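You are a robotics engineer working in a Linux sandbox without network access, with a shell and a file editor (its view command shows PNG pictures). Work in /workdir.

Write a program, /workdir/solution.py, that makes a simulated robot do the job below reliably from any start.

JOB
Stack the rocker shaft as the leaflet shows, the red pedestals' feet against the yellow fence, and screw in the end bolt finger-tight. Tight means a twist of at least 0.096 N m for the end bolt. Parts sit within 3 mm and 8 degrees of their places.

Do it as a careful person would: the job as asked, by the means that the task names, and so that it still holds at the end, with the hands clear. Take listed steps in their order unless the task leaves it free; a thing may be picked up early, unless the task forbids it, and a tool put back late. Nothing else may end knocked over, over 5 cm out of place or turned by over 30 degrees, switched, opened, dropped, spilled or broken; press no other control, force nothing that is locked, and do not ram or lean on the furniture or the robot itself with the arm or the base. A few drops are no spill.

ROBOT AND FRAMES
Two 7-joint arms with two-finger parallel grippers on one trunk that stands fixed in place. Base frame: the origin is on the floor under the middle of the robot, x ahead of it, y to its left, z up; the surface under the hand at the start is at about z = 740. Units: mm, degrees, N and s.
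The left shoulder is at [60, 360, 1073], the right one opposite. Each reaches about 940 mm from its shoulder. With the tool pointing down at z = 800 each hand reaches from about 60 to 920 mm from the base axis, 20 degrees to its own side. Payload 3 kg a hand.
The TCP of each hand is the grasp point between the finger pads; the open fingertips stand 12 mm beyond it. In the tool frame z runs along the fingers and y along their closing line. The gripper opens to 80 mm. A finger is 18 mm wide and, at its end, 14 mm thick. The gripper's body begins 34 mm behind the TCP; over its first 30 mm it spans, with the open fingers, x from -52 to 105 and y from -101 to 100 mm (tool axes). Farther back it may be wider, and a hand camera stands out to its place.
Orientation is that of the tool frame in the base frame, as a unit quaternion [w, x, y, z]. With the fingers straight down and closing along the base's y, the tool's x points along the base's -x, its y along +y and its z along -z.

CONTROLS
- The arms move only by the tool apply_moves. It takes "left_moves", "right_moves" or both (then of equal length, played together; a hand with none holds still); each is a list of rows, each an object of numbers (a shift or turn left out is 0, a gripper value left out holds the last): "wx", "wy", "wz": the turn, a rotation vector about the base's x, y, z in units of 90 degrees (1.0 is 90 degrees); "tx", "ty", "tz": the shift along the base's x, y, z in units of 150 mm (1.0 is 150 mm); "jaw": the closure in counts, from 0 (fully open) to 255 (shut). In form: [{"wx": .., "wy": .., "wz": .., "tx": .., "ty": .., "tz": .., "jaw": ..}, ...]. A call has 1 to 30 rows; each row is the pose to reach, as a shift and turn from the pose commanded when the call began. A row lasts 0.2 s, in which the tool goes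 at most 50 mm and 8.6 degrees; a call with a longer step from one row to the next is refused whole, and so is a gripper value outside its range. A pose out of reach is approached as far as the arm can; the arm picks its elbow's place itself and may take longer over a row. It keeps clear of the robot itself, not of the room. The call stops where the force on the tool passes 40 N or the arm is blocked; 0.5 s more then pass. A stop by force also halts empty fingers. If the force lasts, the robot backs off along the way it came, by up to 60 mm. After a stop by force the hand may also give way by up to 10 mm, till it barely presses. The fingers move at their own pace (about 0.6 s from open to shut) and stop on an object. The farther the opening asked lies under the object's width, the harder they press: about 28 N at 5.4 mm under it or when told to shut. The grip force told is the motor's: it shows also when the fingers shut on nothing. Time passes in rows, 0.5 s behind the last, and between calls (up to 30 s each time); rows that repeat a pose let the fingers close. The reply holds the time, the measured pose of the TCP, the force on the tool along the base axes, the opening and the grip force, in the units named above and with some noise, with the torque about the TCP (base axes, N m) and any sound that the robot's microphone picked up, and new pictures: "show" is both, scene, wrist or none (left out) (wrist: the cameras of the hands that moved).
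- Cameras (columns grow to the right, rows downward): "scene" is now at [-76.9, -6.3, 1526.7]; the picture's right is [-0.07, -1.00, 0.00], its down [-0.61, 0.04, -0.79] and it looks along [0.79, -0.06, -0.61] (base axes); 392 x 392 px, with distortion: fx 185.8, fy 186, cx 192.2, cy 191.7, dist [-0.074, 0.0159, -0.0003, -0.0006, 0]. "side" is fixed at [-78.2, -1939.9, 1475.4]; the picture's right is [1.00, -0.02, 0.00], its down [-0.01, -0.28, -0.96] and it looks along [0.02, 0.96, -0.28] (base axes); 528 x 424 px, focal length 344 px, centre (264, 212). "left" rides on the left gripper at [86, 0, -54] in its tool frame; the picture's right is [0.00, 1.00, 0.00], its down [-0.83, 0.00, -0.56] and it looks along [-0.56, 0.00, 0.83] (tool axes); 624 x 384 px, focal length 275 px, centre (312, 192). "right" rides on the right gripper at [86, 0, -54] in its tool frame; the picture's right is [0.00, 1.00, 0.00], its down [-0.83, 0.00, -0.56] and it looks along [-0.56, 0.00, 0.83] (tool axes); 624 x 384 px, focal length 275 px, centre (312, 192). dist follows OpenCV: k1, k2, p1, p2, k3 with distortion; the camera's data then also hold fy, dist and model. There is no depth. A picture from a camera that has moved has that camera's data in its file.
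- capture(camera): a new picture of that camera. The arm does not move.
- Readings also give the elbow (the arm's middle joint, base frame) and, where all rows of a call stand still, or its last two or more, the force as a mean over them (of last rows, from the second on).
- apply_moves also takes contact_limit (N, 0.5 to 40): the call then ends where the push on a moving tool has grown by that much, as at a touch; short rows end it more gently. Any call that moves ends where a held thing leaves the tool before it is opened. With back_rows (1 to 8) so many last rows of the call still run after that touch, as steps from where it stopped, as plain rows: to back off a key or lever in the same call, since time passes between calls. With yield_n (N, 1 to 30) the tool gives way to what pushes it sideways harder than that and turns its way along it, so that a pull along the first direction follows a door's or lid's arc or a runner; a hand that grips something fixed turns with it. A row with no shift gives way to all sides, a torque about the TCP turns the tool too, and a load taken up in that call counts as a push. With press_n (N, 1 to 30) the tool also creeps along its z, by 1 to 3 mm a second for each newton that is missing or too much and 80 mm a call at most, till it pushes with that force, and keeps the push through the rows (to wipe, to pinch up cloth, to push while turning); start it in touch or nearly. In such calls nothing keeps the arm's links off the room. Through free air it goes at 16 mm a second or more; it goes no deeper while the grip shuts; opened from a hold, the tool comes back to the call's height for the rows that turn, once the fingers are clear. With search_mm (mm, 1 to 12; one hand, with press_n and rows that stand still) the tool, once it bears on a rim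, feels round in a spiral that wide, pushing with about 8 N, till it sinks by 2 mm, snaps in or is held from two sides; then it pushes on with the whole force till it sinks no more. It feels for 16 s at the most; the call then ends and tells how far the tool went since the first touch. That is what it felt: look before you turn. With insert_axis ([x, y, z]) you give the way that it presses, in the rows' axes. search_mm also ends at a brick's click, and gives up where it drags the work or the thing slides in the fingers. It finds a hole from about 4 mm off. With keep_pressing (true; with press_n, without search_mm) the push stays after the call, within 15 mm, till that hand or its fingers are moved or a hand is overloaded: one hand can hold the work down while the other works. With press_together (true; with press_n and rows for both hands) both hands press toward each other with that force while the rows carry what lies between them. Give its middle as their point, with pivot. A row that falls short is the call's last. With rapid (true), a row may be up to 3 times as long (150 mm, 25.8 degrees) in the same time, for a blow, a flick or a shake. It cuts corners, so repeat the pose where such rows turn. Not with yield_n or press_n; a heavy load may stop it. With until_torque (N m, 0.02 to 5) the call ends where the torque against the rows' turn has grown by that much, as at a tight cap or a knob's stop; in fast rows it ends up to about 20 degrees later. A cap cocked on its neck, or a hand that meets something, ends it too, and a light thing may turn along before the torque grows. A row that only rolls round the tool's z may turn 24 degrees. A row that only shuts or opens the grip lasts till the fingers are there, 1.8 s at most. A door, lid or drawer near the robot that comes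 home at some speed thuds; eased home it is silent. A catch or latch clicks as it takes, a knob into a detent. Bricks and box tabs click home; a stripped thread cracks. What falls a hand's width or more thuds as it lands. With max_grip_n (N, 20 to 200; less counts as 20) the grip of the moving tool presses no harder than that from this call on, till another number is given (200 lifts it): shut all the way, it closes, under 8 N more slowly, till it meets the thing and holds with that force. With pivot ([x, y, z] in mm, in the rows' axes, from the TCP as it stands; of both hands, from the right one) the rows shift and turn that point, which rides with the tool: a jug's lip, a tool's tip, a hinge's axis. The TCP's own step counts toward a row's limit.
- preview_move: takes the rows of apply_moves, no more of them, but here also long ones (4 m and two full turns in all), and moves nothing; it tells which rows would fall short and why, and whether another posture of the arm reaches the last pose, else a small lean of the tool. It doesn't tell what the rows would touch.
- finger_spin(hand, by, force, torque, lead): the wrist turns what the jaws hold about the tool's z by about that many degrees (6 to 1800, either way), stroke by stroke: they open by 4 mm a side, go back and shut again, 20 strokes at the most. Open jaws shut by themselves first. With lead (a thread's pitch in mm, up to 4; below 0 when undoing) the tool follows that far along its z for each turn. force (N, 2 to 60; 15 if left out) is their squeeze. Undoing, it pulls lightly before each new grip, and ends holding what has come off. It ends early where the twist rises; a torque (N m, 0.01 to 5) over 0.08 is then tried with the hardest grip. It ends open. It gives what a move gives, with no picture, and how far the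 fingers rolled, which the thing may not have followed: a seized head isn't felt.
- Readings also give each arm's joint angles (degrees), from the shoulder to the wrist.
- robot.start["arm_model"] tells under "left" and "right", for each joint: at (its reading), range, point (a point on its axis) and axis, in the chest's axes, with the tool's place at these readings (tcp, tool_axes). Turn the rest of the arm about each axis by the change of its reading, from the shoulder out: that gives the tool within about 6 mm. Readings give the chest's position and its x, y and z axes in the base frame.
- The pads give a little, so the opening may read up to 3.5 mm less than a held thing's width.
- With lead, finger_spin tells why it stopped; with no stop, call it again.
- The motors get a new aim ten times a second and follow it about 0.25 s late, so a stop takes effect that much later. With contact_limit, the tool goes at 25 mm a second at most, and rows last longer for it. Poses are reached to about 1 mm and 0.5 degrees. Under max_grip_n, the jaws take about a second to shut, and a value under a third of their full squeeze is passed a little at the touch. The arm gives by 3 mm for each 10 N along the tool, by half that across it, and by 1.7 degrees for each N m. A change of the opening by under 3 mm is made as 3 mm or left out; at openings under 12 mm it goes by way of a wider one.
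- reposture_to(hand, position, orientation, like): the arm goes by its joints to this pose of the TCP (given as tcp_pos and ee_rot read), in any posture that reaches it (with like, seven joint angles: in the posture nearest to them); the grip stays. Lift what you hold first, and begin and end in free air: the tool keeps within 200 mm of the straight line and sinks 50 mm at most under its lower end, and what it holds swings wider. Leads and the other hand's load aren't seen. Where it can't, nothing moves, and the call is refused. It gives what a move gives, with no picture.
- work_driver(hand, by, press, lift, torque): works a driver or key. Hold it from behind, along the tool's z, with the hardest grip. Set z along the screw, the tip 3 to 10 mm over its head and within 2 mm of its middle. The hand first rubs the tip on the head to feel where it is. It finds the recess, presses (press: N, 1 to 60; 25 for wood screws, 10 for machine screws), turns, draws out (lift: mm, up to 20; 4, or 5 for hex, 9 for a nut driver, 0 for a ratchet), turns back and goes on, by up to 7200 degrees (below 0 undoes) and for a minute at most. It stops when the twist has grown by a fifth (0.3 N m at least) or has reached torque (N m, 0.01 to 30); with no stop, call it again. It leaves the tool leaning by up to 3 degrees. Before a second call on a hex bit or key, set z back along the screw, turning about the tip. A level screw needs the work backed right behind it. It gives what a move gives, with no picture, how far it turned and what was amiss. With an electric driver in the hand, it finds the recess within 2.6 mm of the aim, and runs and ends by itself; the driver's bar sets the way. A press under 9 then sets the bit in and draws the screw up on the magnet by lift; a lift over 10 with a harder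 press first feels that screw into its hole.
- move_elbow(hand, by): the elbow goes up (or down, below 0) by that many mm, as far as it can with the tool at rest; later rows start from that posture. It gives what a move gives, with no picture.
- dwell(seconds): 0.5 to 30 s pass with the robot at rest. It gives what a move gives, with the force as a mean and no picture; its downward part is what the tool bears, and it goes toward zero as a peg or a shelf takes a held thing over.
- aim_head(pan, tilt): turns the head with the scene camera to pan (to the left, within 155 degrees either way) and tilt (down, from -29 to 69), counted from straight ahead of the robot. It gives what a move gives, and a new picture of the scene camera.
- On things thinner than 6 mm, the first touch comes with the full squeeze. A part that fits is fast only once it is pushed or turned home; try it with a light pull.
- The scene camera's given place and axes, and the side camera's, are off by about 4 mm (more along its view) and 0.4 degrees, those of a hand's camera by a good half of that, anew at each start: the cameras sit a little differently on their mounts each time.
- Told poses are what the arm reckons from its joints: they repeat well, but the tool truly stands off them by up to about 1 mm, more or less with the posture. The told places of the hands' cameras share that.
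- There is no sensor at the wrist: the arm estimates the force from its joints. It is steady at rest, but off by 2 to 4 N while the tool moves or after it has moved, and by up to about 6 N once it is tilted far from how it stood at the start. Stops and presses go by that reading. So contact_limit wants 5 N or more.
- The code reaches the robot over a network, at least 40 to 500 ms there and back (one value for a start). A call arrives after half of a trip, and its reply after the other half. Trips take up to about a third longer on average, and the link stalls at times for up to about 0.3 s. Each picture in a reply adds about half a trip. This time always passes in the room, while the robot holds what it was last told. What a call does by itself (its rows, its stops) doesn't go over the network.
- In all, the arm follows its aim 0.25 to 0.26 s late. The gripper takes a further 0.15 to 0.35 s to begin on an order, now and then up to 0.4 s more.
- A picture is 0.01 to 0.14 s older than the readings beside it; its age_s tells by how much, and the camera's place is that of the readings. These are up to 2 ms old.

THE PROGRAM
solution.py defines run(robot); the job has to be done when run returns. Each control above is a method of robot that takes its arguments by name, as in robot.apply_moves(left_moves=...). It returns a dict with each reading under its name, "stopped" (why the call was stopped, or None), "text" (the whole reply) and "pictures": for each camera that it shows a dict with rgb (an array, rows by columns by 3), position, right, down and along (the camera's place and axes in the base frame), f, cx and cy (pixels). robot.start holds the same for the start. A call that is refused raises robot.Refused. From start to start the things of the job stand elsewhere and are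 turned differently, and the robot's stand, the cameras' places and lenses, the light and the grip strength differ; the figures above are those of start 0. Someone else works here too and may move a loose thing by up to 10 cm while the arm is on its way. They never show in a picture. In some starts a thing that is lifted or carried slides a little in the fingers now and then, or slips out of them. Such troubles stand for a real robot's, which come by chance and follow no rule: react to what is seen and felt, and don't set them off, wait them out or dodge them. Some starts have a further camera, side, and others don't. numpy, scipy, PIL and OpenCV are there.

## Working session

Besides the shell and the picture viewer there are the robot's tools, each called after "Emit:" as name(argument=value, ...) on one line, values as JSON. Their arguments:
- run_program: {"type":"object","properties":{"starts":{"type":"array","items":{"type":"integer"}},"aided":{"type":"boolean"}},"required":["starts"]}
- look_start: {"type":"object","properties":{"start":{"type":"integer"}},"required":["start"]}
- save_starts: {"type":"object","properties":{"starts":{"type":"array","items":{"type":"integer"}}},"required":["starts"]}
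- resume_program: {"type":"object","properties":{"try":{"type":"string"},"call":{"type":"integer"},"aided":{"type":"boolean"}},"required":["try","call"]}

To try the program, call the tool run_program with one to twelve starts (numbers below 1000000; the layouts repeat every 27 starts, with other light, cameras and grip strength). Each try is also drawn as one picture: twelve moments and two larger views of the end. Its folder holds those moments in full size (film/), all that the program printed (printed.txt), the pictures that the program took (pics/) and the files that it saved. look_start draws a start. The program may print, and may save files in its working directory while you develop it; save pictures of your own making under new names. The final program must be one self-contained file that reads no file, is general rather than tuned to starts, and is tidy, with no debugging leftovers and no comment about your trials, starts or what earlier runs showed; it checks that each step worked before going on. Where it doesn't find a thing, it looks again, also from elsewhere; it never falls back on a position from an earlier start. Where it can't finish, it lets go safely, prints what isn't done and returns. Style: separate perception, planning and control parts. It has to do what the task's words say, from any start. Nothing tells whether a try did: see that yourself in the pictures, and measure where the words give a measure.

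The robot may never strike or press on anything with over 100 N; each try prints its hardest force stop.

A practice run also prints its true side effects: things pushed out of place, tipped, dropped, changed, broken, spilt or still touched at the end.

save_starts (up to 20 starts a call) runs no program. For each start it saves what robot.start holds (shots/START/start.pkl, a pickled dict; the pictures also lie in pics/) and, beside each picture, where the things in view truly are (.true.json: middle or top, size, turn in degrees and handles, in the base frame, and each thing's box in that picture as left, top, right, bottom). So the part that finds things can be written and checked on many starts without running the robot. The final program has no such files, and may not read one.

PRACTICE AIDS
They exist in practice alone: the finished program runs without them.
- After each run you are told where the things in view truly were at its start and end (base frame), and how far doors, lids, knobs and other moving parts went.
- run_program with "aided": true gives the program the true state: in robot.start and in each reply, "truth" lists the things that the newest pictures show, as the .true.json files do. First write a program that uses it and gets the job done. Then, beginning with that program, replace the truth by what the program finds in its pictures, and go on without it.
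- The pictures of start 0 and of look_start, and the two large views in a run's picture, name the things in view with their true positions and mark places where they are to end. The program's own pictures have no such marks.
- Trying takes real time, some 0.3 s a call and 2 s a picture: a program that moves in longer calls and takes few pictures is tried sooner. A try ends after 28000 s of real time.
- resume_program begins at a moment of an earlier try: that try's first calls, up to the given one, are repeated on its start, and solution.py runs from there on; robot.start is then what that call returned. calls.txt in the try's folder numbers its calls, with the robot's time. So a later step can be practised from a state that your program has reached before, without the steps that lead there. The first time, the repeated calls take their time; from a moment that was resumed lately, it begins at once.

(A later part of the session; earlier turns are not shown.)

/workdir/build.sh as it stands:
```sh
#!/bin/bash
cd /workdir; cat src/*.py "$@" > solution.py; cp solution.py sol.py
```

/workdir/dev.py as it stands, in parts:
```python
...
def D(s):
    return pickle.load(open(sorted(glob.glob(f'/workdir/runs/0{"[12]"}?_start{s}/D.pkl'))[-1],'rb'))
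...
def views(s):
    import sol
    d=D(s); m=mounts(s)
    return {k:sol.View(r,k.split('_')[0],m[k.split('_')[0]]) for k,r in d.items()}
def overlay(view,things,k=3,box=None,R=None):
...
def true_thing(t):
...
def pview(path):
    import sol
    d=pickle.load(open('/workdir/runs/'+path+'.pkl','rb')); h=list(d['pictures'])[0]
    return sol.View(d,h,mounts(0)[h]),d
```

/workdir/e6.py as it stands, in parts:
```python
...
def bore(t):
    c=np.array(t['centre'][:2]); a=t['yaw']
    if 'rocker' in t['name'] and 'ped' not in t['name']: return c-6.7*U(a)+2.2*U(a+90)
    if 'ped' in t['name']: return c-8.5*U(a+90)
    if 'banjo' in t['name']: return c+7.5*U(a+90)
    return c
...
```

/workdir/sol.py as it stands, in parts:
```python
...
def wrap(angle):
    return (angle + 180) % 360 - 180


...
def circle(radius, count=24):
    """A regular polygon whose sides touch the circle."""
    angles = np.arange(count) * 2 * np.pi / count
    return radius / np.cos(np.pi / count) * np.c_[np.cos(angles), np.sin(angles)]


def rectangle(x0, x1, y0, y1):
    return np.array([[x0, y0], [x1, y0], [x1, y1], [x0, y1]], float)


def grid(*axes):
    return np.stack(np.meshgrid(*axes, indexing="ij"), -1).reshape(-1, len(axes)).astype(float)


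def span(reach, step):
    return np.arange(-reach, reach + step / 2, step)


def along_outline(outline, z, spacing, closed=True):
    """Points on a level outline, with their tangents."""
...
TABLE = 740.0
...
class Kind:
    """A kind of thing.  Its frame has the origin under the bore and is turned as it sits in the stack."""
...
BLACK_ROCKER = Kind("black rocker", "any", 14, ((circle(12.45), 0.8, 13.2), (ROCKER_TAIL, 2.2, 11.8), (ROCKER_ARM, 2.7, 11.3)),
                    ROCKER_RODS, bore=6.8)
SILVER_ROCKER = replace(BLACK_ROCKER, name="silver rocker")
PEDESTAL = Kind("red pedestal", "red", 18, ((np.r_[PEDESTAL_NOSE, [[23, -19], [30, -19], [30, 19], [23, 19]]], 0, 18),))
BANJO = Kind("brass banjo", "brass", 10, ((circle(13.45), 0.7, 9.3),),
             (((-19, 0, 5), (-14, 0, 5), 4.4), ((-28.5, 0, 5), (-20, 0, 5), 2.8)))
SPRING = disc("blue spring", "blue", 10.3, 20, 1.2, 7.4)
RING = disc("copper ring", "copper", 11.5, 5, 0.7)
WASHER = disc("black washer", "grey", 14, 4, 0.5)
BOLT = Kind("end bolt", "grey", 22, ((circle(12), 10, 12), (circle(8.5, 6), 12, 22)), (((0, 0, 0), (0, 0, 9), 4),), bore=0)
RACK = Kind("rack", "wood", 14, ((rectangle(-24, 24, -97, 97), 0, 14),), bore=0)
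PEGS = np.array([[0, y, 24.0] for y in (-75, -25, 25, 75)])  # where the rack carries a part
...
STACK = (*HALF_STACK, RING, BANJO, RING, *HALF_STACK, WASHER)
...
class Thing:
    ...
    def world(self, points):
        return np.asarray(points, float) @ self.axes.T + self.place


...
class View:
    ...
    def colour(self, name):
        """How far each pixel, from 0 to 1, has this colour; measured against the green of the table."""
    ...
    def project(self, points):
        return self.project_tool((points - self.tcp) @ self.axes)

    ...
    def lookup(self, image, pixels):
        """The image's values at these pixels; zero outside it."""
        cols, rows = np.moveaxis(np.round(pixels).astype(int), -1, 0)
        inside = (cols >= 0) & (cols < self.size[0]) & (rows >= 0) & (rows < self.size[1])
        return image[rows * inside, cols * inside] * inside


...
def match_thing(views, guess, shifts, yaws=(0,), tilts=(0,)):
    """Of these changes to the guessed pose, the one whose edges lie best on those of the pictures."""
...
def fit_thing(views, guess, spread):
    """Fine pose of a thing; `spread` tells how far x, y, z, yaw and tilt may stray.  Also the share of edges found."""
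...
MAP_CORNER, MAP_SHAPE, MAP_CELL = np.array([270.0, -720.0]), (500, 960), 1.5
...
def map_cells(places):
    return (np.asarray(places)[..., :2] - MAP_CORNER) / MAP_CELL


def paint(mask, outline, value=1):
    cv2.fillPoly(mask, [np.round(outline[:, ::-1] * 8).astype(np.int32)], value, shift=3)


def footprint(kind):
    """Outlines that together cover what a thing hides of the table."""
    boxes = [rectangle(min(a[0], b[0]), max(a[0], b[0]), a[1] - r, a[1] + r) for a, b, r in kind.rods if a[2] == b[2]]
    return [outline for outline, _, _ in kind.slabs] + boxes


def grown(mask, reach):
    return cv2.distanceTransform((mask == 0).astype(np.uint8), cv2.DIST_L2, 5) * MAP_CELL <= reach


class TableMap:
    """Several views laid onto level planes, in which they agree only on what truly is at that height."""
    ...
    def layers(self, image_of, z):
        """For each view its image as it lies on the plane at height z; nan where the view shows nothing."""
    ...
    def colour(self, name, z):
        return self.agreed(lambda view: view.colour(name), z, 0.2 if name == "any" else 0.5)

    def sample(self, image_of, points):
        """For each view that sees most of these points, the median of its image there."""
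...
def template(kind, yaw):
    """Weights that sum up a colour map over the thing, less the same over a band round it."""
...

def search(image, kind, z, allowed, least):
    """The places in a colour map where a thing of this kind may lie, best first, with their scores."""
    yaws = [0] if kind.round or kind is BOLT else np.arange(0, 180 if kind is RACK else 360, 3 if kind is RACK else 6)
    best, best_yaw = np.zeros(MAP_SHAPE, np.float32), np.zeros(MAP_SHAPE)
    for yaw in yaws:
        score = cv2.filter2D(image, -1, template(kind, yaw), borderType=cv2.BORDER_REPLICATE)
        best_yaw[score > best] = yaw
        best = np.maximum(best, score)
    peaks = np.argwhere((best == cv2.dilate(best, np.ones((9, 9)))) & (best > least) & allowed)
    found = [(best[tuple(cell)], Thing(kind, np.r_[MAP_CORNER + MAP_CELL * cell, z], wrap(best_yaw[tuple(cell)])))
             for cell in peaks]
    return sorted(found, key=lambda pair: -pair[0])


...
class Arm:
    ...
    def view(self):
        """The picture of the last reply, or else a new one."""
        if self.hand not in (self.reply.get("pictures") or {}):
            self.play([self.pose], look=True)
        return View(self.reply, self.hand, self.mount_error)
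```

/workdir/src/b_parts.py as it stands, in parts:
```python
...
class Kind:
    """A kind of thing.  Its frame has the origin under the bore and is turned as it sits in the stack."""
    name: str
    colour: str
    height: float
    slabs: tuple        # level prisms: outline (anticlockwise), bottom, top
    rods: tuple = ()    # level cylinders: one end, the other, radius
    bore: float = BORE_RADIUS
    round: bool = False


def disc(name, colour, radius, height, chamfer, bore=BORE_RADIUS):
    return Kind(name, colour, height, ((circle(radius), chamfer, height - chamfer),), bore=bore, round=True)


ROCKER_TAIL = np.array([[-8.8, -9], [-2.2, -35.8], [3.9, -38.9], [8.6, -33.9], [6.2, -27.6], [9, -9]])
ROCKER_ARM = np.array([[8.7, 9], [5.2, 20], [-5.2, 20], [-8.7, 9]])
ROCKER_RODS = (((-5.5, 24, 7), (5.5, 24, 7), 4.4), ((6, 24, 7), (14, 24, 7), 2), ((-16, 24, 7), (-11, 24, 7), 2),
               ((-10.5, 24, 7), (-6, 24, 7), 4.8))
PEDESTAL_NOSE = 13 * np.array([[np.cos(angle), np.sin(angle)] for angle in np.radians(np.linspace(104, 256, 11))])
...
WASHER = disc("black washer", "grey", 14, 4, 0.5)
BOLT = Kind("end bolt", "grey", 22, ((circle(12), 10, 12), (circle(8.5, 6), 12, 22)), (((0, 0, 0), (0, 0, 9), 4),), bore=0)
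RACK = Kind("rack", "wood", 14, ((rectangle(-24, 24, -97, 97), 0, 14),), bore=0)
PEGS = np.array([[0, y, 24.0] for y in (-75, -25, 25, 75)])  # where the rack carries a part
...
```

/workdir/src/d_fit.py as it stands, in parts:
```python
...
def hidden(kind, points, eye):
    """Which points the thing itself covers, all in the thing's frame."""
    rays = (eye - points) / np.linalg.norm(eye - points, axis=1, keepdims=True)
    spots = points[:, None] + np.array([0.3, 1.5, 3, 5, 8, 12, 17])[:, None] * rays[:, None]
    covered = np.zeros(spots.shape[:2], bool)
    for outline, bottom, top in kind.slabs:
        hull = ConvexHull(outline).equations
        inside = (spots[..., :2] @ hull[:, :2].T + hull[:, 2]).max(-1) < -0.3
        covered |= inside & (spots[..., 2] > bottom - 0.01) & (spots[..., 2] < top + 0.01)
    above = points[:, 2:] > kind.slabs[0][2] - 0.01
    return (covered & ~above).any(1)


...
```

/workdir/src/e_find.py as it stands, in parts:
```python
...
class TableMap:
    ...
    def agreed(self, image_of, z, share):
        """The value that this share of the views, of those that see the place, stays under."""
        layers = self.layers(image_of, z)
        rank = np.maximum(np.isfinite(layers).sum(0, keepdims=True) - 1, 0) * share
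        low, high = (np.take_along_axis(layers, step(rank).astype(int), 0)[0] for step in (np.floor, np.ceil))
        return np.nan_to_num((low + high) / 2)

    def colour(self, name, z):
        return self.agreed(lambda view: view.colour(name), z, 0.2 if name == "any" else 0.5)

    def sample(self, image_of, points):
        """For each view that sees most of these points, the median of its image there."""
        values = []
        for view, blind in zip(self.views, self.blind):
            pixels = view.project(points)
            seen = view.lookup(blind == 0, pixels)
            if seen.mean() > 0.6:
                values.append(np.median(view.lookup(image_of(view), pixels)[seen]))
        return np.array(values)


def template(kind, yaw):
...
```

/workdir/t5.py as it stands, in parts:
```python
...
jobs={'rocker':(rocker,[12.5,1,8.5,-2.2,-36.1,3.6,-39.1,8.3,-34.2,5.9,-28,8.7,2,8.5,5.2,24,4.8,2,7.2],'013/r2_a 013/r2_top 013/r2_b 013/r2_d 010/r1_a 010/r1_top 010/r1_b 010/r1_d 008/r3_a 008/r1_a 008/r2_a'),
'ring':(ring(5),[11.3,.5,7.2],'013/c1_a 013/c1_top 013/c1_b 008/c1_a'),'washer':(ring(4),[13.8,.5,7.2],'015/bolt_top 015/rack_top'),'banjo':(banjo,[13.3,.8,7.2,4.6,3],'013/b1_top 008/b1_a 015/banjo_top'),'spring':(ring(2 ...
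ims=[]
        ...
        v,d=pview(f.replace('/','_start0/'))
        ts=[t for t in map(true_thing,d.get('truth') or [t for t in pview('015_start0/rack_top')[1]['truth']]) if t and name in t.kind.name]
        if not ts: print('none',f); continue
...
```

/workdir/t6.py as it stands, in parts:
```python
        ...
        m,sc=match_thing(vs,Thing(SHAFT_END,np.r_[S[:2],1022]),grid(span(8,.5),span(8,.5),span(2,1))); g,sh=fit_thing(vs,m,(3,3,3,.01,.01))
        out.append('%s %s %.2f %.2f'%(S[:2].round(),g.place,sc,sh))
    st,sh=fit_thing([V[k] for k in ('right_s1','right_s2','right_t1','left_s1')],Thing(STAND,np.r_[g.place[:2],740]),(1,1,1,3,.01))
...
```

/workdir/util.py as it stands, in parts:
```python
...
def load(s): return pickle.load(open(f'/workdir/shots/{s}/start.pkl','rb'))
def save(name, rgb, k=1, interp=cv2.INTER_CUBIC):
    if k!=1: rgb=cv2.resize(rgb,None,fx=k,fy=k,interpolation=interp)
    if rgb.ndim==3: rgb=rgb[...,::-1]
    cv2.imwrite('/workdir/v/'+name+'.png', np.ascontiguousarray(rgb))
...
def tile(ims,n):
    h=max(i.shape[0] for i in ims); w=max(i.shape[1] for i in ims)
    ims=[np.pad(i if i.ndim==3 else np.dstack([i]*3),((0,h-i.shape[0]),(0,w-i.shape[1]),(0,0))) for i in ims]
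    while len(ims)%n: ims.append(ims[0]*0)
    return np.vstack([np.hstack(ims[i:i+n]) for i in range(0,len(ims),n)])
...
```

View /workdir/v/a.png

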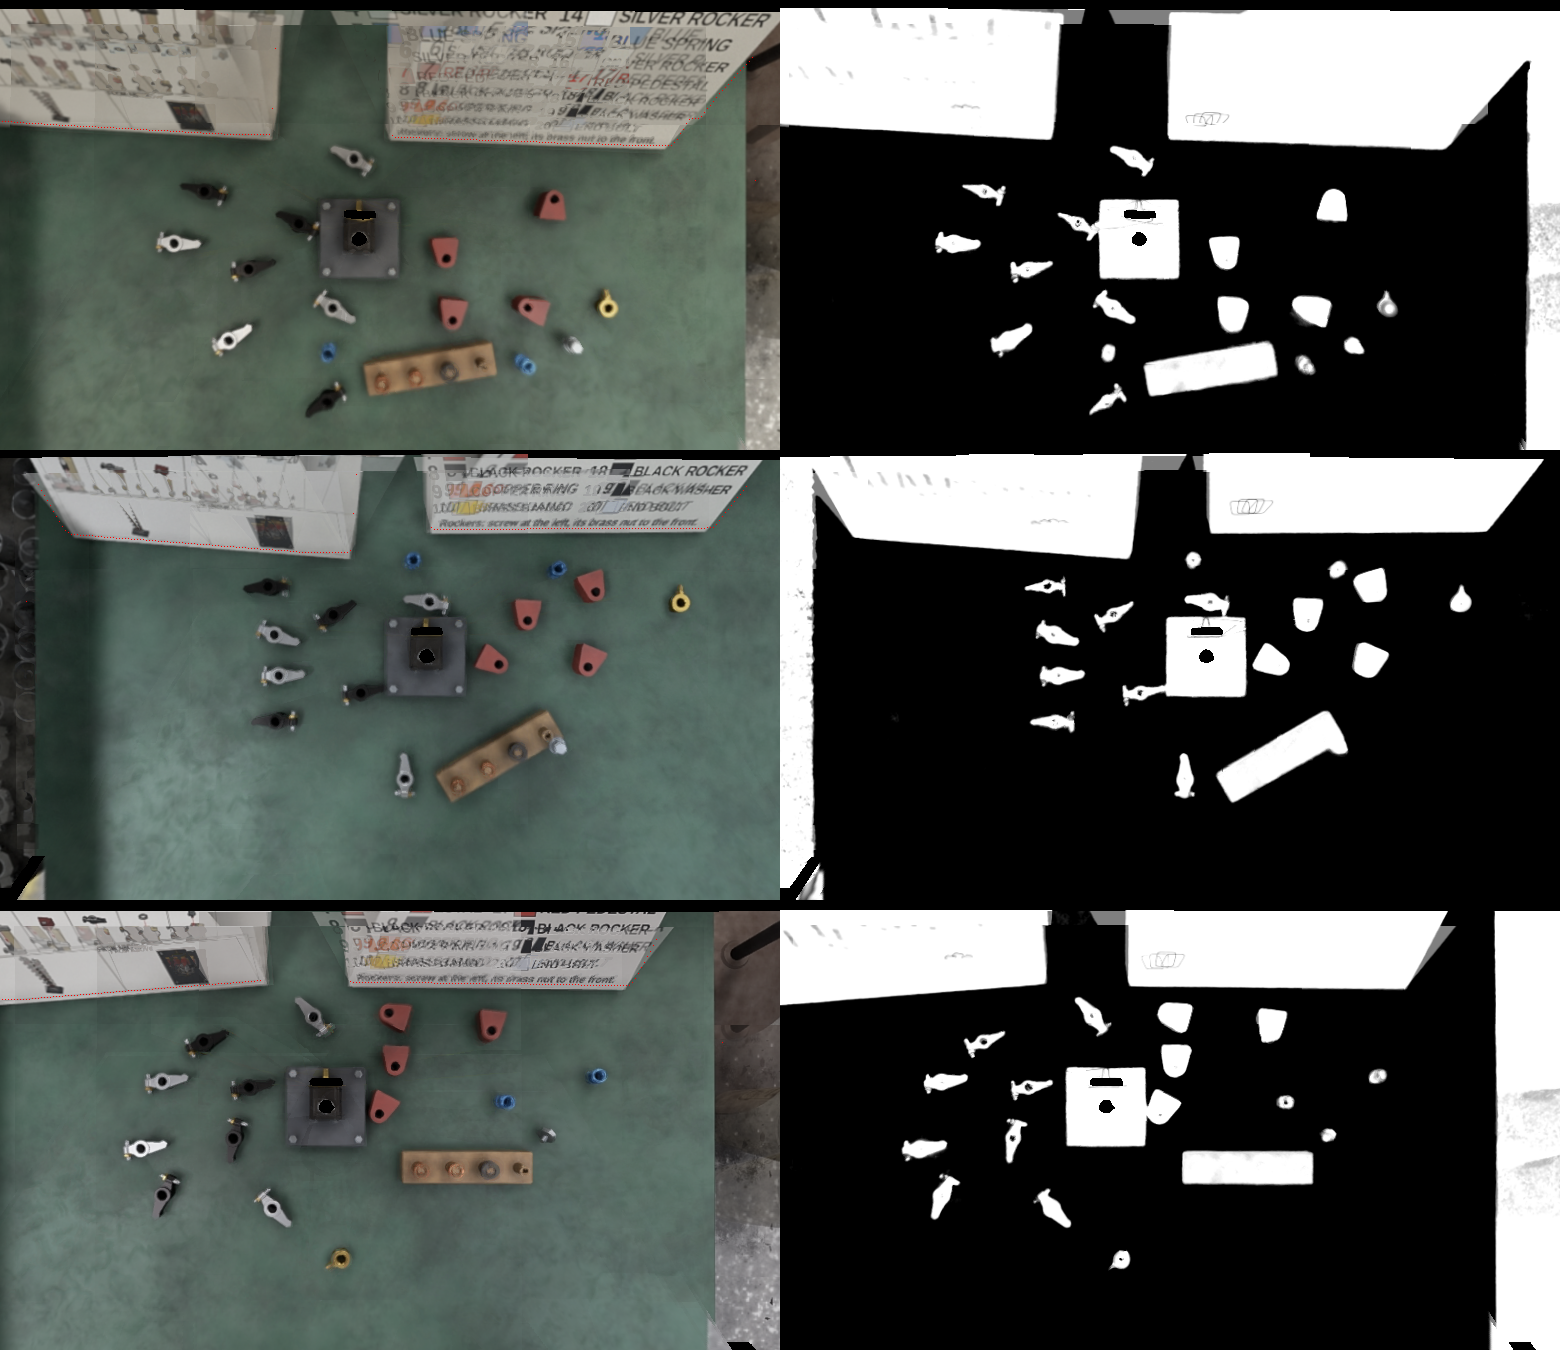

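```bash
cd /workdir
python3 - <<'E'
s=open('/workdir/src/e_find.py').read()
a=s.index('def search(')
s=s[:a]+'''def search(image, kind, z, least):
    """The places in a colour map where a thing of this kind may lie, best first."""
    yaws = [0] if kind.round or kind is BOLT else np.arange(0, 180, 2) if kind is RACK else np.arange(0, 360, 6)
    templates = [template(kind, yaw) for yaw in yaws]
    reach, found = len(templates[0]), []
    _, _, boxes, _ = cv2.connectedComponentsWithStats(grown(image > 0.4, 5).astype(np.uint8))
    for left, top, width, height, area in boxes[1:]:
        if area < 0.5 * np.sum(templates[0] > 0):
            continue
        corner = np.maximum([top - reach // 2, left - reach // 2], 0)
        patch = image[corner[0]:top + height + reach // 2, corner[1]:left + width + reach // 2]
        scores = np.array([cv2.filter2D(patch, -1, weights, borderType=cv2.BORDER_CONSTANT) for weights in templates])
        best = scores.max(0)
        for row, column in np.argwhere((best == cv2.dilate(best, np.ones((9, 9)))) & (best > least)):
            place = np.r_[MAP_CORNER + MAP_CELL * (corner + [row, column]), z]
            found.append((best[row, column], Thing(kind, place, wrap(yaws[scores[:, row, column].argmax()]))))
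    return [thing for _, thing in sorted(found, key=lambda pair: -pair[0])]


def covered_by(thing):
    mask = np.zeros(MAP_SHAPE, np.uint8)
    for outline in footprint(thing.kind):
        paint(mask, map_cells(thing.world(np.c_[outline, np.zeros(len(outline))])))
    return mask


def find_surroundings(table_map):
    """The part of the map that is not table top, and points along the feet of the leaflets."""
    solid = (table_map.colour("any", TABLE) > 0.5) & ~grown(covered_by(table_map.stand), 25)
    unseen = np.isnan(table_map.layers(lambda view: view.light, TABLE)[0]) & ~grown(covered_by(table_map.stand), 25)
    large = cv2.morphologyEx(cv2.medianBlur((solid | unseen).astype(np.uint8), 5), cv2.MORPH_OPEN, np.ones((61, 61)),
                             borderType=cv2.BORDER_REPLICATE)
    first = int(map_cells(table_map.stand.place)[0])
    behind = (large * solid)[first:]
    feet = [(first + behind[:, column].argmax(), column) for column in range(0, MAP_SHAPE[1], 3)
            if behind[:, column].any() and not behind[:40, column].any()]
    return large > 0, MAP_CORNER + MAP_CELL * np.reshape(feet, (-1, 2))


def peg_load(table_map, place):
    """What the rack carries at this place: a ring, the washer or nothing."""
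    def colour_at(radius):
        points = place + np.c_[circle(radius), np.full(24, 4.5)]
        return np.array([np.median(table_map.sample(lambda view: getattr(view, name), points)) for name in ("purple", "warm")])
    return colour_at(9.5), colour_at(12), colour_at(20)


def find_things(table_map, surroundings, wanted):
    """The rack, and of each kind as many parts as the list `wanted` holds, if the map shows so many."""
    taken = grown(surroundings, 3) | grown(covered_by(table_map.stand), 1.5)
    things = []

    def collect(kind, count, z, least):
        found = []
        for thing in search(table_map.colour(kind.colour, z) * ~taken, kind, TABLE, least) if count > 0 else ():
            mask = covered_by(thing) > 0
            if len(found) < count and taken[mask].mean() < 0.3:
                found.append(thing)
                taken[grown(mask, 3)] = True
        things.extend(found)
        return found

    collect(PEDESTAL, wanted.count(PEDESTAL), TABLE + 18, 0.55)
    collect(RACK, 1, TABLE + 14, 0.4)
    collect(SPRING, wanted.count(SPRING), TABLE + 15, 0.3)
    collect(BANJO, wanted.count(BANJO), TABLE + 9, 0.4)
    rockers = collect(BLACK_ROCKER, wanted.count(BLACK_ROCKER) + wanted.count(SILVER_ROCKER), TABLE + 12, 0.55)
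    collect(BOLT, wanted.count(BOLT), TABLE + 14, 0.4)
    return things
'''
open('/workdir/src/e_find.py','w').write(s)
E
./build.sh; cat > t7.py <<'E'
from dev import *
from sol import *
import time,sys
from multiprocessing import Pool
def one(s):
    V=views(s); t0=time.time(); st,_=pickle.load(open(f'v/stand{s}.pkl','rb'))
    M=TableMap(list(V.values()),st,0); sur,lf=find_surroundings(M); T=find_things(M,sur,list(STACK)+[BOLT]); pickle.dump((st,lf),open(f'v/stand{s}.pkl','wb'))
    o=f'{s} n={len(T)} leaf {lf[:,0].min()-st.place[0]:.0f} t {time.time()-t0:.1f}'; rec=[]; worst=[0,0]
    for t in filter(None,map(true_thing,things(D(s)))):
        if t.kind in (RING,WASHER): continue
        c=[u for u in T if u.kind.name.split()[-1]==t.kind.name.split()[-1]]
        u=min(c,key=lambda u:np.linalg.norm(u.place-t.place)); d=np.linalg.norm((u.place-t.place)[:2]); dy=0 if t.kind.round or t.kind is BOLT else wrap(u.yaw-t.yaw)
        if d>4.5 or abs(dy)>9: o+=f' [{t.kind.name} {t.place[:2].round()} d={d:.0f} dy={dy:.0f}]'
        if 'rocker' in t.kind.name:
            L=M.sample(lambda v:v.light,u.world(np.r_[np.c_[circle(10,12),np.full(12,14)],[[0,-y,12] for y in (15,18,21,24,27)]])); rec.append((t.kind.name,np.median(L),L.min(),L.max()))
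    r=[u for u in T if u.kind is RACK][0]; pg=[np.r_[peg_load(M,p)] for p in r.world(PEGS)]
    for t in filter(None,map(true_thing,things(D(s)))):
        if t.kind is RING: o+=' peg %.1f'%np.linalg.norm(r.world(PEGS)-t.place,axis=1).min()
    return o+' rack %.0f'%r.yaw,rec,pg if abs(r.yaw)>90 else pg[::-1]
cv2.setNumThreads(1); R=[];PG=[]
with Pool(2) as p:
    for l,rec,pg in p.imap(one,range(27)): print(l); R+=rec; PG.append(pg)
for n in ('black','silver'):
    a=np.array([r[1:] for r in R if n in r[0]]); print(n,a.min(0),a.max(0))
PG=np.array(PG); print(np.nanmin(PG,0)); print(np.nanmax(PG,0)); pickle.dump(PG,open('v/pg.pkl','wb'))
E
export OMP_NUM_THREADS=1; time python3 t7.py
```

```text
0 n=17 leaf 178 t 5.6 [red pedestal [ 843. -158.] d=5 dy=5] peg 4.3 peg 4.3 rack 0
1 n=17 leaf 148 t 6.5 [brass banjo [ 681. -431.] d=5 dy=2] peg 4.9 peg 4.4 rack 8
2 n=17 leaf 155 t 6.0 peg 2.3 peg 2.7 rack 162
3 n=17 leaf 161 t 6.3 [red pedestal [ 804. -250.] d=5 dy=-4] peg 3.4 peg 4.6 rack 18
4 n=17 leaf 172 t 4.8 [red pedestal [ 667. -224.] d=5 dy=5] peg 3.4 peg 4.6 rack 14
5 n=17 leaf 174 t 3.9 [red pedestal [ 639. -330.] d=6 dy=0] [blue spring [ 405. -369.] d=8 dy=0] peg 5.2 peg 5.5 rack 146
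6 n=17 leaf 151 t 5.4 [red pedestal [ 802. -131.] d=5 dy=3] [red pedestal [ 776. -232.] d=6 dy=2] peg 3.5 peg 3.8 rack 0
7 n=17 leaf 163 t 6.3 [red pedestal [ 668. -382.] d=20 dy=-104] peg 6.5 peg 5.7 rack 0
8 n=17 leaf 142 t 5.2 [black rocker [414.  49.] d=143 dy=113] [red pedestal [ 557. -251.] d=6 dy=-1] [brass banjo [ 554. -379.] d=6 dy=0] [blue spring [ 469. -251.] d=5 dy=0] [red pedestal [ 720. -293.] d=24 dy=108] peg 5.0 peg 5.8 rack 10
9 n=17 leaf 90 t 5.2 [blue spring [ 573. -444.] d=9 dy=0] [red pedestal [ 712. -390.] d=28 dy=107] peg 4.1 peg 4.0 rack 2
10 n=17 leaf 153 t 6.0 peg 5.7 peg 5.0 rack 0
11 n=17 leaf 177 t 5.3 [blue spring [ 622. -307.] d=6 dy=0] [blue spring [ 399. -160.] d=5 dy=0] [red pedestal [ 728. -273.] d=6 dy=-5] peg 5.6 peg 5.1 rack 8
12 n=17 leaf 175 t 5.3 [red pedestal [ 679. -227.] d=24 dy=101] [red pedestal [ 664. -290.] d=6 dy=-6] [black rocker [782. 259.] d=120 dy=-114] peg 4.3 peg 4.1 rack 174
13 n=17 leaf 140 t 6.3 [red pedestal [ 625. -242.] d=18 dy=-109] [brass banjo [ 669. -314.] d=5 dy=2] [red pedestal [ 681. -216.] d=5 dy=7] peg 4.9 peg 4.5 rack 22
14 n=17 leaf 140 t 5.7 [red pedestal [ 779. -185.] d=5 dy=-4] peg 3.5 peg 3.1 rack 176
15 n=17 leaf 173 t 6.4 [red pedestal [ 728. -295.] d=5 dy=-7] [red pedestal [ 828. -221.] d=6 dy=-5] peg 5.3 peg 5.2 rack 2
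16 n=17 leaf 173 t 5.1 [silver rocker [557. 260.] d=98 dy=-11] [brass banjo [ 423. -299.] d=5 dy=-1] peg 4.8 peg 4.9 rack 158
17 n=17 leaf 172 t 6.6 peg 6.0 peg 5.1 rack 14
18 n=17 leaf 162 t 5.3 [red pedestal [ 823. -197.] d=7 dy=-5] peg 4.3 peg 4.3 rack 0
19 n=17 leaf 90 t 5.3 [red pedestal [ 581. -236.] d=8 dy=-9] [black rocker [793. 169.] d=123 dy=54] peg 4.3 peg 4.0 rack 176
20 n=17 leaf 139 t 4.8 [brass banjo [ 453. -268.] d=8 dy=-6] peg 5.8 peg 4.8 rack 6
21 n=17 leaf 83 t 5.5 [red pedestal [ 694. -341.] d=3 dy=11] [red pedestal [ 805. -353.] d=5 dy=-7] [black rocker [816. 138.] d=74 dy=155] [end bolt [ 582. -290.] d=13 dy=0] peg 4.7 peg 4.5 rack 30
22 n=17 leaf 167 t 5.0 [brass banjo [ 571. -261.] d=7 dy=1] peg 2.1 peg 3.1 rack 10
23 n=17 leaf 173 t 5.2 [red pedestal [ 622. -243.] d=5 dy=-3] peg 2.1 peg 3.8 rack 2
24 n=17 leaf 159 t 6.2 [red pedestal [ 738. -320.] d=20 dy=102] peg 4.5 peg 4.5 rack 0
25 n=17 leaf 159 t 6.0 [blue spring [ 646. -333.] d=6 dy=0] peg 4.9 peg 5.7 rack 30
26 n=17 leaf 161 t 4.5 [brass banjo [ 587. -465.] d=7 dy=-1] peg 3.9 peg 3.9 rack 0
black [-1.29 -1.53 -1.27] [0.59 0.29 0.84]
silver [ 0.08 -0.1   0.2 ] [0.92 0.51 1.03]
[[0.14 0.33 0.12 0.29 0.08 0.23]
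 [0.12 0.32 0.11 0.26 0.09 0.23]
 [0.13 0.07 0.13 0.09 0.1  0.21]
 [0.1  0.2  0.1  0.19 0.08 0.17]]
[[0.19 0.39 0.15 0.34 0.12 0.27]
 [0.17 0.39 0.15 0.34 0.12 0.28]
 [0.16 0.15 0.15 0.17 0.11 0.26]
 [0.12 0.26 0.12 0.26 0.11 0.23]]
real	1m17.992s
user	2m31.191s
sys	0m2.005s
```

```bash
cd /workdir && cat > t9.py <<'E'
from dev import *
from sol import *
V=[pview('015_start0/'+n)[0] for n in ('rack_top','bolt_top','side','banjo_top')]+[pview('013_start0/c1_top')[0]]
for h in (10,12,14,16):
  for w,l in ((23,97),(24,98),(25,100)):
    K=Kind('r','wood',h,((rectangle(-w,w,-l,l),0,h),),bore=0)
    m,sc=match_thing(V[:4],Thing(K,np.array([605,-200,740.])),grid(span(5,1),span(5,1),[0]),span(2,1)); g,sh=fit_thing(V[:4],m,(3,3,.01,3,.01)); print(h,w,l,g.place,round(g.yaw,1),'%.2f %.2f'%(sc,sh))
K=replace(RACK); g=replace(g,kind=K)
W=[]
for p,k in zip(g.world(PEGS),(WASHER,WASHER,RING,RING)):
    m,sc=match_thing(V[:4],Thing(k,p),grid(span(5,1),span(5,1),span(3,1))); u,sh=fit_thing(V[:4],m,(3,3,3,.01,.01)); print(k.name,(u.place-g.place)@g.axes,'%.2f %.2f'%(sc,sh)); W.append(u)
b=match_thing(V[:4],Thing(BOLT,np.array([654,-238,740.])),grid(span(3,1),span(3,1),[0]),span(30,3))[0]; b,sh=fit_thing(V[:4],b,(3,3,3,5,.01)); print(b.place,b.yaw,sh)
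save('a',tile([overlay(v,[g,b,*W],3)[:600,500:1500] for v in V[1:3]],2))
E
python3 t9.py
```

```text
10 23 97 [ 605.6  -202.09  740.01] 0.0 0.43 0.62
10 24 98 [ 604.64 -201.09  740.03] -0.0 0.52 0.67
10 25 100 [ 603.62 -199.1   740.  ] 0.1 0.48 0.60
12 23 97 [ 605.86 -200.92  740.01] 0.0 0.50 0.66
12 24 98 [ 605.   -199.92  739.98] 0.1 0.59 0.82
12 25 100 [ 603.88 -197.92  740.01] 0.1 0.43 0.60
14 23 97 [ 605.73 -200.26  739.98] 0.0 0.52 0.50
14 24 98 [ 604.74 -199.27  739.99] 0.0 0.48 0.40
14 25 100 [ 603.69 -197.27  740.  ] 0.0 0.38 0.40
16 23 97 [ 605.54 -199.32  739.99] 0.1 0.44 0.48
16 24 98 [ 604.51 -198.32  739.99] 0.1 0.41 0.47
16 25 100 [ 603.51 -196.32  739.99] 0.1 0.35 0.47
black washer [  1.03 -78.47  22.12] 0.25 0.20
black washer [  1.93 -29.28  24.12] 0.72 0.73
copper ring [ 1.6  20.54 23.59] 0.54 0.63
copper ring [ 1.71 70.09 24.59] 0.31 0.78
[ 654.   -238.56  740.12] 26.811894634576905 0.651685393258427
```

View /workdir/v/a.png

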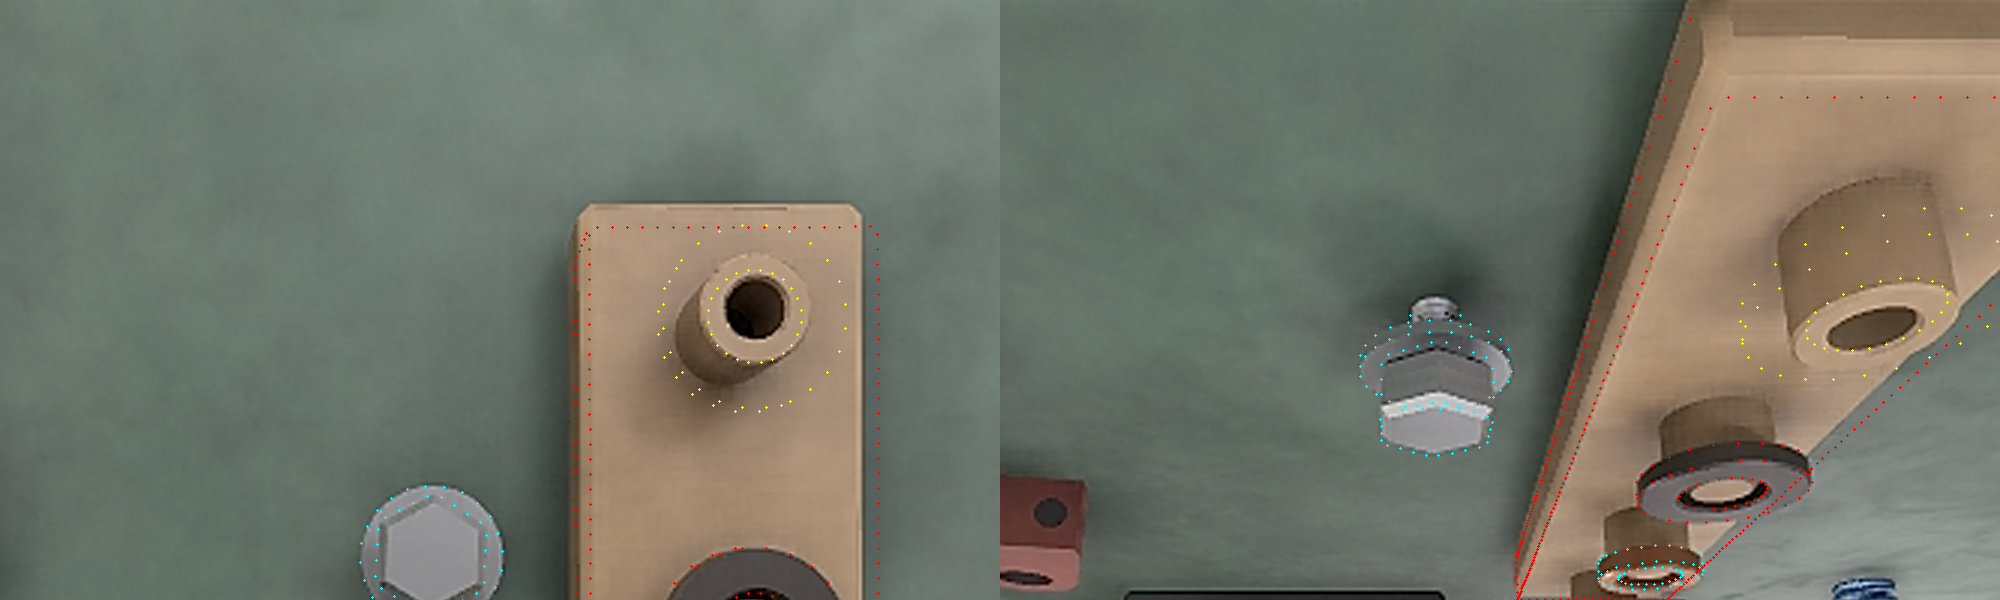

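```bash
cd /workdir && python3 - <<'E'
s=open('/workdir/src/b_parts.py').read()
s=s.replace('Kind("rack", "wood", 14, ((rectangle(-24, 24, -97, 97), 0, 14),), bore=0)','Kind("rack", "wood", 12, ((rectangle(-24, 24, -98, 98), 0, 12),), bore=0)')
s=s.replace("(circle(8.5, 6), 12, 22)","(circle(8.4, 6), 12, 21.5)")
s=s.replace('''    round: bool = False

''','''    round: bool = False

    @cached_property
    def hulls(self):
        return [ConvexHull(outline).equations for outline, _, _ in self.slabs]

    @cached_property
    def rims(self):
        return [along_outline(outline, top, 2.5) for outline, _, top in self.slabs]

''',1)
open('/workdir/src/b_parts.py','w').write(s)
s=open('/workdir/src/d_fit.py').read()
s=s.replace("""    for outline, bottom, top in kind.slabs:
        hull = ConvexHull(outline).equations
""","""    for hull, (_, bottom, top) in zip(kind.hulls, kind.slabs):
""").replace("""    for outline, bottom, top in kind.slabs:
        points, tangents = along_outline(outline, top, 2.5)
""","""    for (points, tangents), (outline, bottom, top) in zip(kind.rims, kind.slabs):
""")
open('/workdir/src/d_fit.py','w').write(s)
s=open('/workdir/src/e_find.py').read()
s=s.replace('''    def colour(self, name, z):
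        return self.agreed(lambda view: view.colour(name), z, 0.2 if name == "any" else 0.5)
''','''    def colour(self, name, z):
        solid = self.agreed(lambda view: view.colour("any"), z, 0.1)
        return solid if name == "any" else np.minimum(solid, self.agreed(lambda view: view.colour(name), z, 0.5))

    def best_views(self, place, count=4):
        """The nearest views that have a clear sight of this place."""
        spots = place + grid(span(20, 10), span(20, 10), [10])

        def cost(pair):
            view, blind = pair
            return np.linalg.norm(view.eye - place) + 1000 * np.mean(~view.lookup(blind == 0, view.project(spots)))
        pairs = sorted(zip(self.views, self.blind), key=cost)
        return [view for view, _ in pairs[:count] if cost((view, _)) < cost(pairs[0]) + 300]
''')
a=s.index('def peg_load(')
s=s[:a]+'''def confirm(table_map, rough):
    """The pose that the edges in the best views give to a roughly placed thing, and how well they agree."""
    views, kind = table_map.best_views(rough.place), rough.kind
    turns = [0] if kind.round else span(24, 12) if kind is BOLT else span(3, 1.5) if kind is RACK else span(12, 6)
    thing, score = match_thing(views, rough, grid(span(9, 1.5), span(9, 1.5), [0]), turns)
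    return match_thing(views, thing, grid(span(1, 0.5), span(1, 0.5), [0]), np.unique(np.array(turns) / 4))


def top_colour(table_map, thing, radius):
    """Lightness and warmth of a thing's top, on a circle round its bore."""
    points = thing.world(np.c_[circle(radius), np.full(24, thing.kind.height)])
    return [np.median(values) if len(values) else 0.0 for values in
            (table_map.sample(lambda view: view.light, points), table_map.sample(lambda view: view.warm, points))]


def find_things(table_map, surroundings, wanted):
    """The rack, and of each kind as many parts as the list `wanted` holds, if the map shows so many."""
    taken = grown(surroundings, 6) | grown(covered_by(table_map.stand), 1.5)
    things = []

    def collect(kind, count, z, least):
        found = []
        for rough in search(table_map.colour(kind.colour, z) * ~taken, kind, TABLE, least) if count > 0 else ():
            if len(found) == count or taken[covered_by(rough) > 0].mean() > 0.3:
                continue
            thing, score = confirm(table_map, rough)
            thing.score = score
            found.append(thing)
            taken[grown(covered_by(thing), 3)] = True
        things.extend(found)
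        return found

    collect(PEDESTAL, wanted.count(PEDESTAL), TABLE + 18, 0.55)
    collect(RACK, 1, TABLE + 12, 0.4)
    collect(SPRING, wanted.count(SPRING), TABLE + 15, 0.3)
    collect(BANJO, wanted.count(BANJO), TABLE + 9, 0.4)
    rockers = collect(BLACK_ROCKER, wanted.count(BLACK_ROCKER) + wanted.count(SILVER_ROCKER), TABLE + 12, 0.55)
    collect(BOLT, wanted.count(BOLT), TABLE + 14, 0.4)
    return things
'''
open('/workdir/src/e_find.py','w').write(s)
s=open('/workdir/t7.py').read()
s=s.replace("d>4.5 or abs(dy)>9","d>2.5 or abs(dy)>5").replace("d={d:.0f} dy={dy:.0f}]","d={d:.0f} dy={dy:.0f} u={u.place[:2].round()} {u.score:.2f}]")
s=s.replace("L=M.sample(lambda v:v.light,u.world(np.r_[np.c_[circle(10,12),np.full(12,14)],[[0,-y,12] for y in (15,18,21,24,27)]])); rec.append((t.kind.name,np.median(L),L.min(),L.max()))","rec+=[(t.kind.name,*top_colour(M,u,10))]*(d<4)")
s=s.replace("pg=[np.r_[peg_load(M,p)] for p in r.world(PEGS)]","pg=[np.r_[top_colour(M,Thing(RING,p),9.5),top_colour(M,Thing(RING,p),12)] for p in r.world(PEGS)]")
s=s.replace("o+=' peg %.1f'%np.linalg.norm(r.world(PEGS)-t.place,axis=1).min()","o+=' %.1f'%np.linalg.norm(r.world(PEGS)-t.place,axis=1).min()")
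s=s.replace("return o+' rack %.0f'%r.yaw,","return o+' '+' '.join('%.2f'%min(u.score for u in T if u.kind is k) for k in (PEDESTAL,RACK,SPRING,BANJO,BLACK_ROCKER,BOLT))+str([u.place[:2].round() for u in T if u.score<.2]),")
open('/workdir/t7.py','w').write(s)
E
./build.sh; export OMP_NUM_THREADS=1; time python3 t7.py
```

```text
multiprocessing.pool.RemoteTraceback: 
"""
Traceback (most recent call last):
  File "/workdir/t7.py", line 15, in one
    rec+=[(t.kind.name,*top_colour(M,u,10))]*(d<4)
         ~~~~~~~~~~~~~~~~~~~~~~~~~~~~~~~~~~~^^~~~~
TypeError: can't multiply sequence by non-int of type 'numpy.bool'
"""

The above exception was the direct cause of the following exception:

Traceback (most recent call last):
  File "/workdir/t7.py", line 22, in <module>
    for l,rec,pg in p.imap(one,range(27)): print(l); R+=rec; PG.append(pg)
                    ~~~~~~^^^^^^^^^^^^^^^
TypeError: can't multiply sequence by non-int of type 'numpy.bool'

real	0m8.882s
user	0m15.980s
sys	0m0.838s
```

```bash
cd /workdir && sed -i 's/\*(d<4)/*int(d<4)/' t7.py; export OMP_NUM_THREADS=1; time python3 t7.py
```

```text
0 n=17 leaf 178 t 6.4 1.0 0.7 0.81 0.77 0.65 0.76 0.56 0.61[]
1 n=17 leaf 148 t 9.1 1.1 0.9 0.78 0.71 0.65 0.71 0.51 0.43[]
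2 n=17 leaf 155 t 7.3 [black rocker [808. 166.] d=80 dy=130 u=[733. 194.] 0.65] 1.0 1.0 0.78 0.69 0.61 0.72 0.09 0.49[array([292., 217.])]
3 n=17 leaf 161 t 8.0 [black rocker [752. 134.] d=63 dy=74 u=[814. 146.] 0.57] 1.2 0.6 0.80 0.68 0.63 0.76 0.09 0.49[array([282., 244.])]
4 n=17 leaf 172 t 6.4 [end bolt [ 457. -131.] d=4 dy=0 u=[ 457. -135.] 0.23] 1.3 0.4 0.79 0.70 0.61 0.75 0.42 0.23[]
5 n=17 leaf 174 t 7.4 0.7 0.8 0.79 0.67 0.51 0.75 0.54 0.45[]
6 n=17 leaf 151 t 7.8 [silver rocker [576.  38.] d=3 dy=-2 u=[572.  38.] 0.62] [blue spring [ 826. -287.] d=3 dy=0 u=[ 824. -286.] 0.59] [silver rocker [649. 129.] d=3 dy=-0 u=[646. 128.] 0.65] [brass banjo [ 861. -197.] d=3 dy=-2 u=[ 858. -198.] 0.71] [black rocker [669.   6.] d=3 dy=-0 u=[666.   5.] 0.60] [red pedestal [ 802. -131.] d=3 dy=0 u=[ 800. -131.] 0.77] [silver rocker [746. 172.] d=3 dy=1 u=[744. 171.] 0.65] [silver rocker [736.  56.] d=3 dy=-0 u=[734.  55.] 0.68] [red pedestal [ 776. -232.] d=3 dy=-1 u=[ 773. -233.] 0.78] [black rocker [812.  76.] d=81 dy=4 u=[734.  55.] 0.68] 3.0 2.7 0.77 0.74 0.59 0.71 0.11 0.42[array([281., 191.])]
7 n=17 leaf 163 t 8.8 1.3 1.0 0.80 0.72 0.57 0.76 0.55 0.45[]
8 n=17 leaf 142 t 7.7 0.7 1.2 0.76 0.67 0.58 0.65 0.45 0.35[]
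9 n=17 leaf 90 t 7.8 0.8 1.0 0.73 0.75 0.59 0.74 0.54 0.51[]
10 n=17 leaf 153 t 7.6 0.7 0.7 0.78 0.75 0.61 0.70 0.53 0.50[]
11 n=17 leaf 177 t 5.4 0.9 0.5 0.76 0.76 0.62 0.76 0.56 0.53[]
12 n=17 leaf 175 t 5.5 [silver rocker [528. 238.] d=3 dy=0 u=[526. 238.] 0.60] [black rocker [635. 117.] d=3 dy=0 u=[633. 116.] 0.58] [black rocker [782. 259.] d=119 dy=-114 u=[676. 206.] 0.63] 1.9 1.7 0.81 0.65 0.66 0.72 0.09 0.44[array([ 318., -586.])]
13 n=17 leaf 140 t 8.0 [blue spring [ 842. -259.] d=3 dy=0 u=[ 840. -257.] 0.61] 0.8 0.6 0.77 0.69 0.53 0.74 0.57 0.46[]
14 n=17 leaf 140 t 6.1 0.3 0.4 0.80 0.73 0.63 0.66 0.52 0.44[]
15 n=17 leaf 173 t 6.8 [silver rocker [591. 194.] d=3 dy=-0 u=[589. 195.] 0.65] [black rocker [619.  99.] d=3 dy=-0 u=[616. 100.] 0.58] 1.2 1.1 0.79 0.75 0.57 0.73 0.53 0.26[]
16 n=17 leaf 173 t 7.7 0.5 0.2 0.80 0.71 0.60 0.71 0.57 0.45[]
17 n=17 leaf 172 t 6.5 0.9 1.2 0.73 0.76 0.67 0.75 0.53 0.45[]
18 n=17 leaf 162 t 8.5 1.1 1.1 0.76 0.77 0.67 0.73 0.54 0.27[]
19 n=17 leaf 90 t 6.7 0.8 0.9 0.81 0.74 0.62 0.74 0.52 0.46[]multiprocessing.pool.RemoteTraceback: 
"""
Traceback (most recent call last):
  File "/workdir/t7.py", line 12, in one
    u=min(c,key=lambda u:np.linalg.norm(u.place-t.place)); d=np.linalg.norm((u.place-t.place)[:2]); dy=0 if t.kind.round or t.kind is BOLT else wrap(u.yaw-t.yaw)
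ValueError: min() iterable argument is empty
"""

The above exception was the direct cause of the following exception:

Traceback (most recent call last):
  File "/workdir/t7.py", line 22, in <module>
    for l,rec,pg in p.imap(one,range(27)): print(l); R+=rec; PG.append(pg)
                    ~~~~~~^^^^^^^^^^^^^^^
ValueError: min() iterable argument is empty

real	1m20.862s
user	2m36.918s
sys	0m2.137s
```

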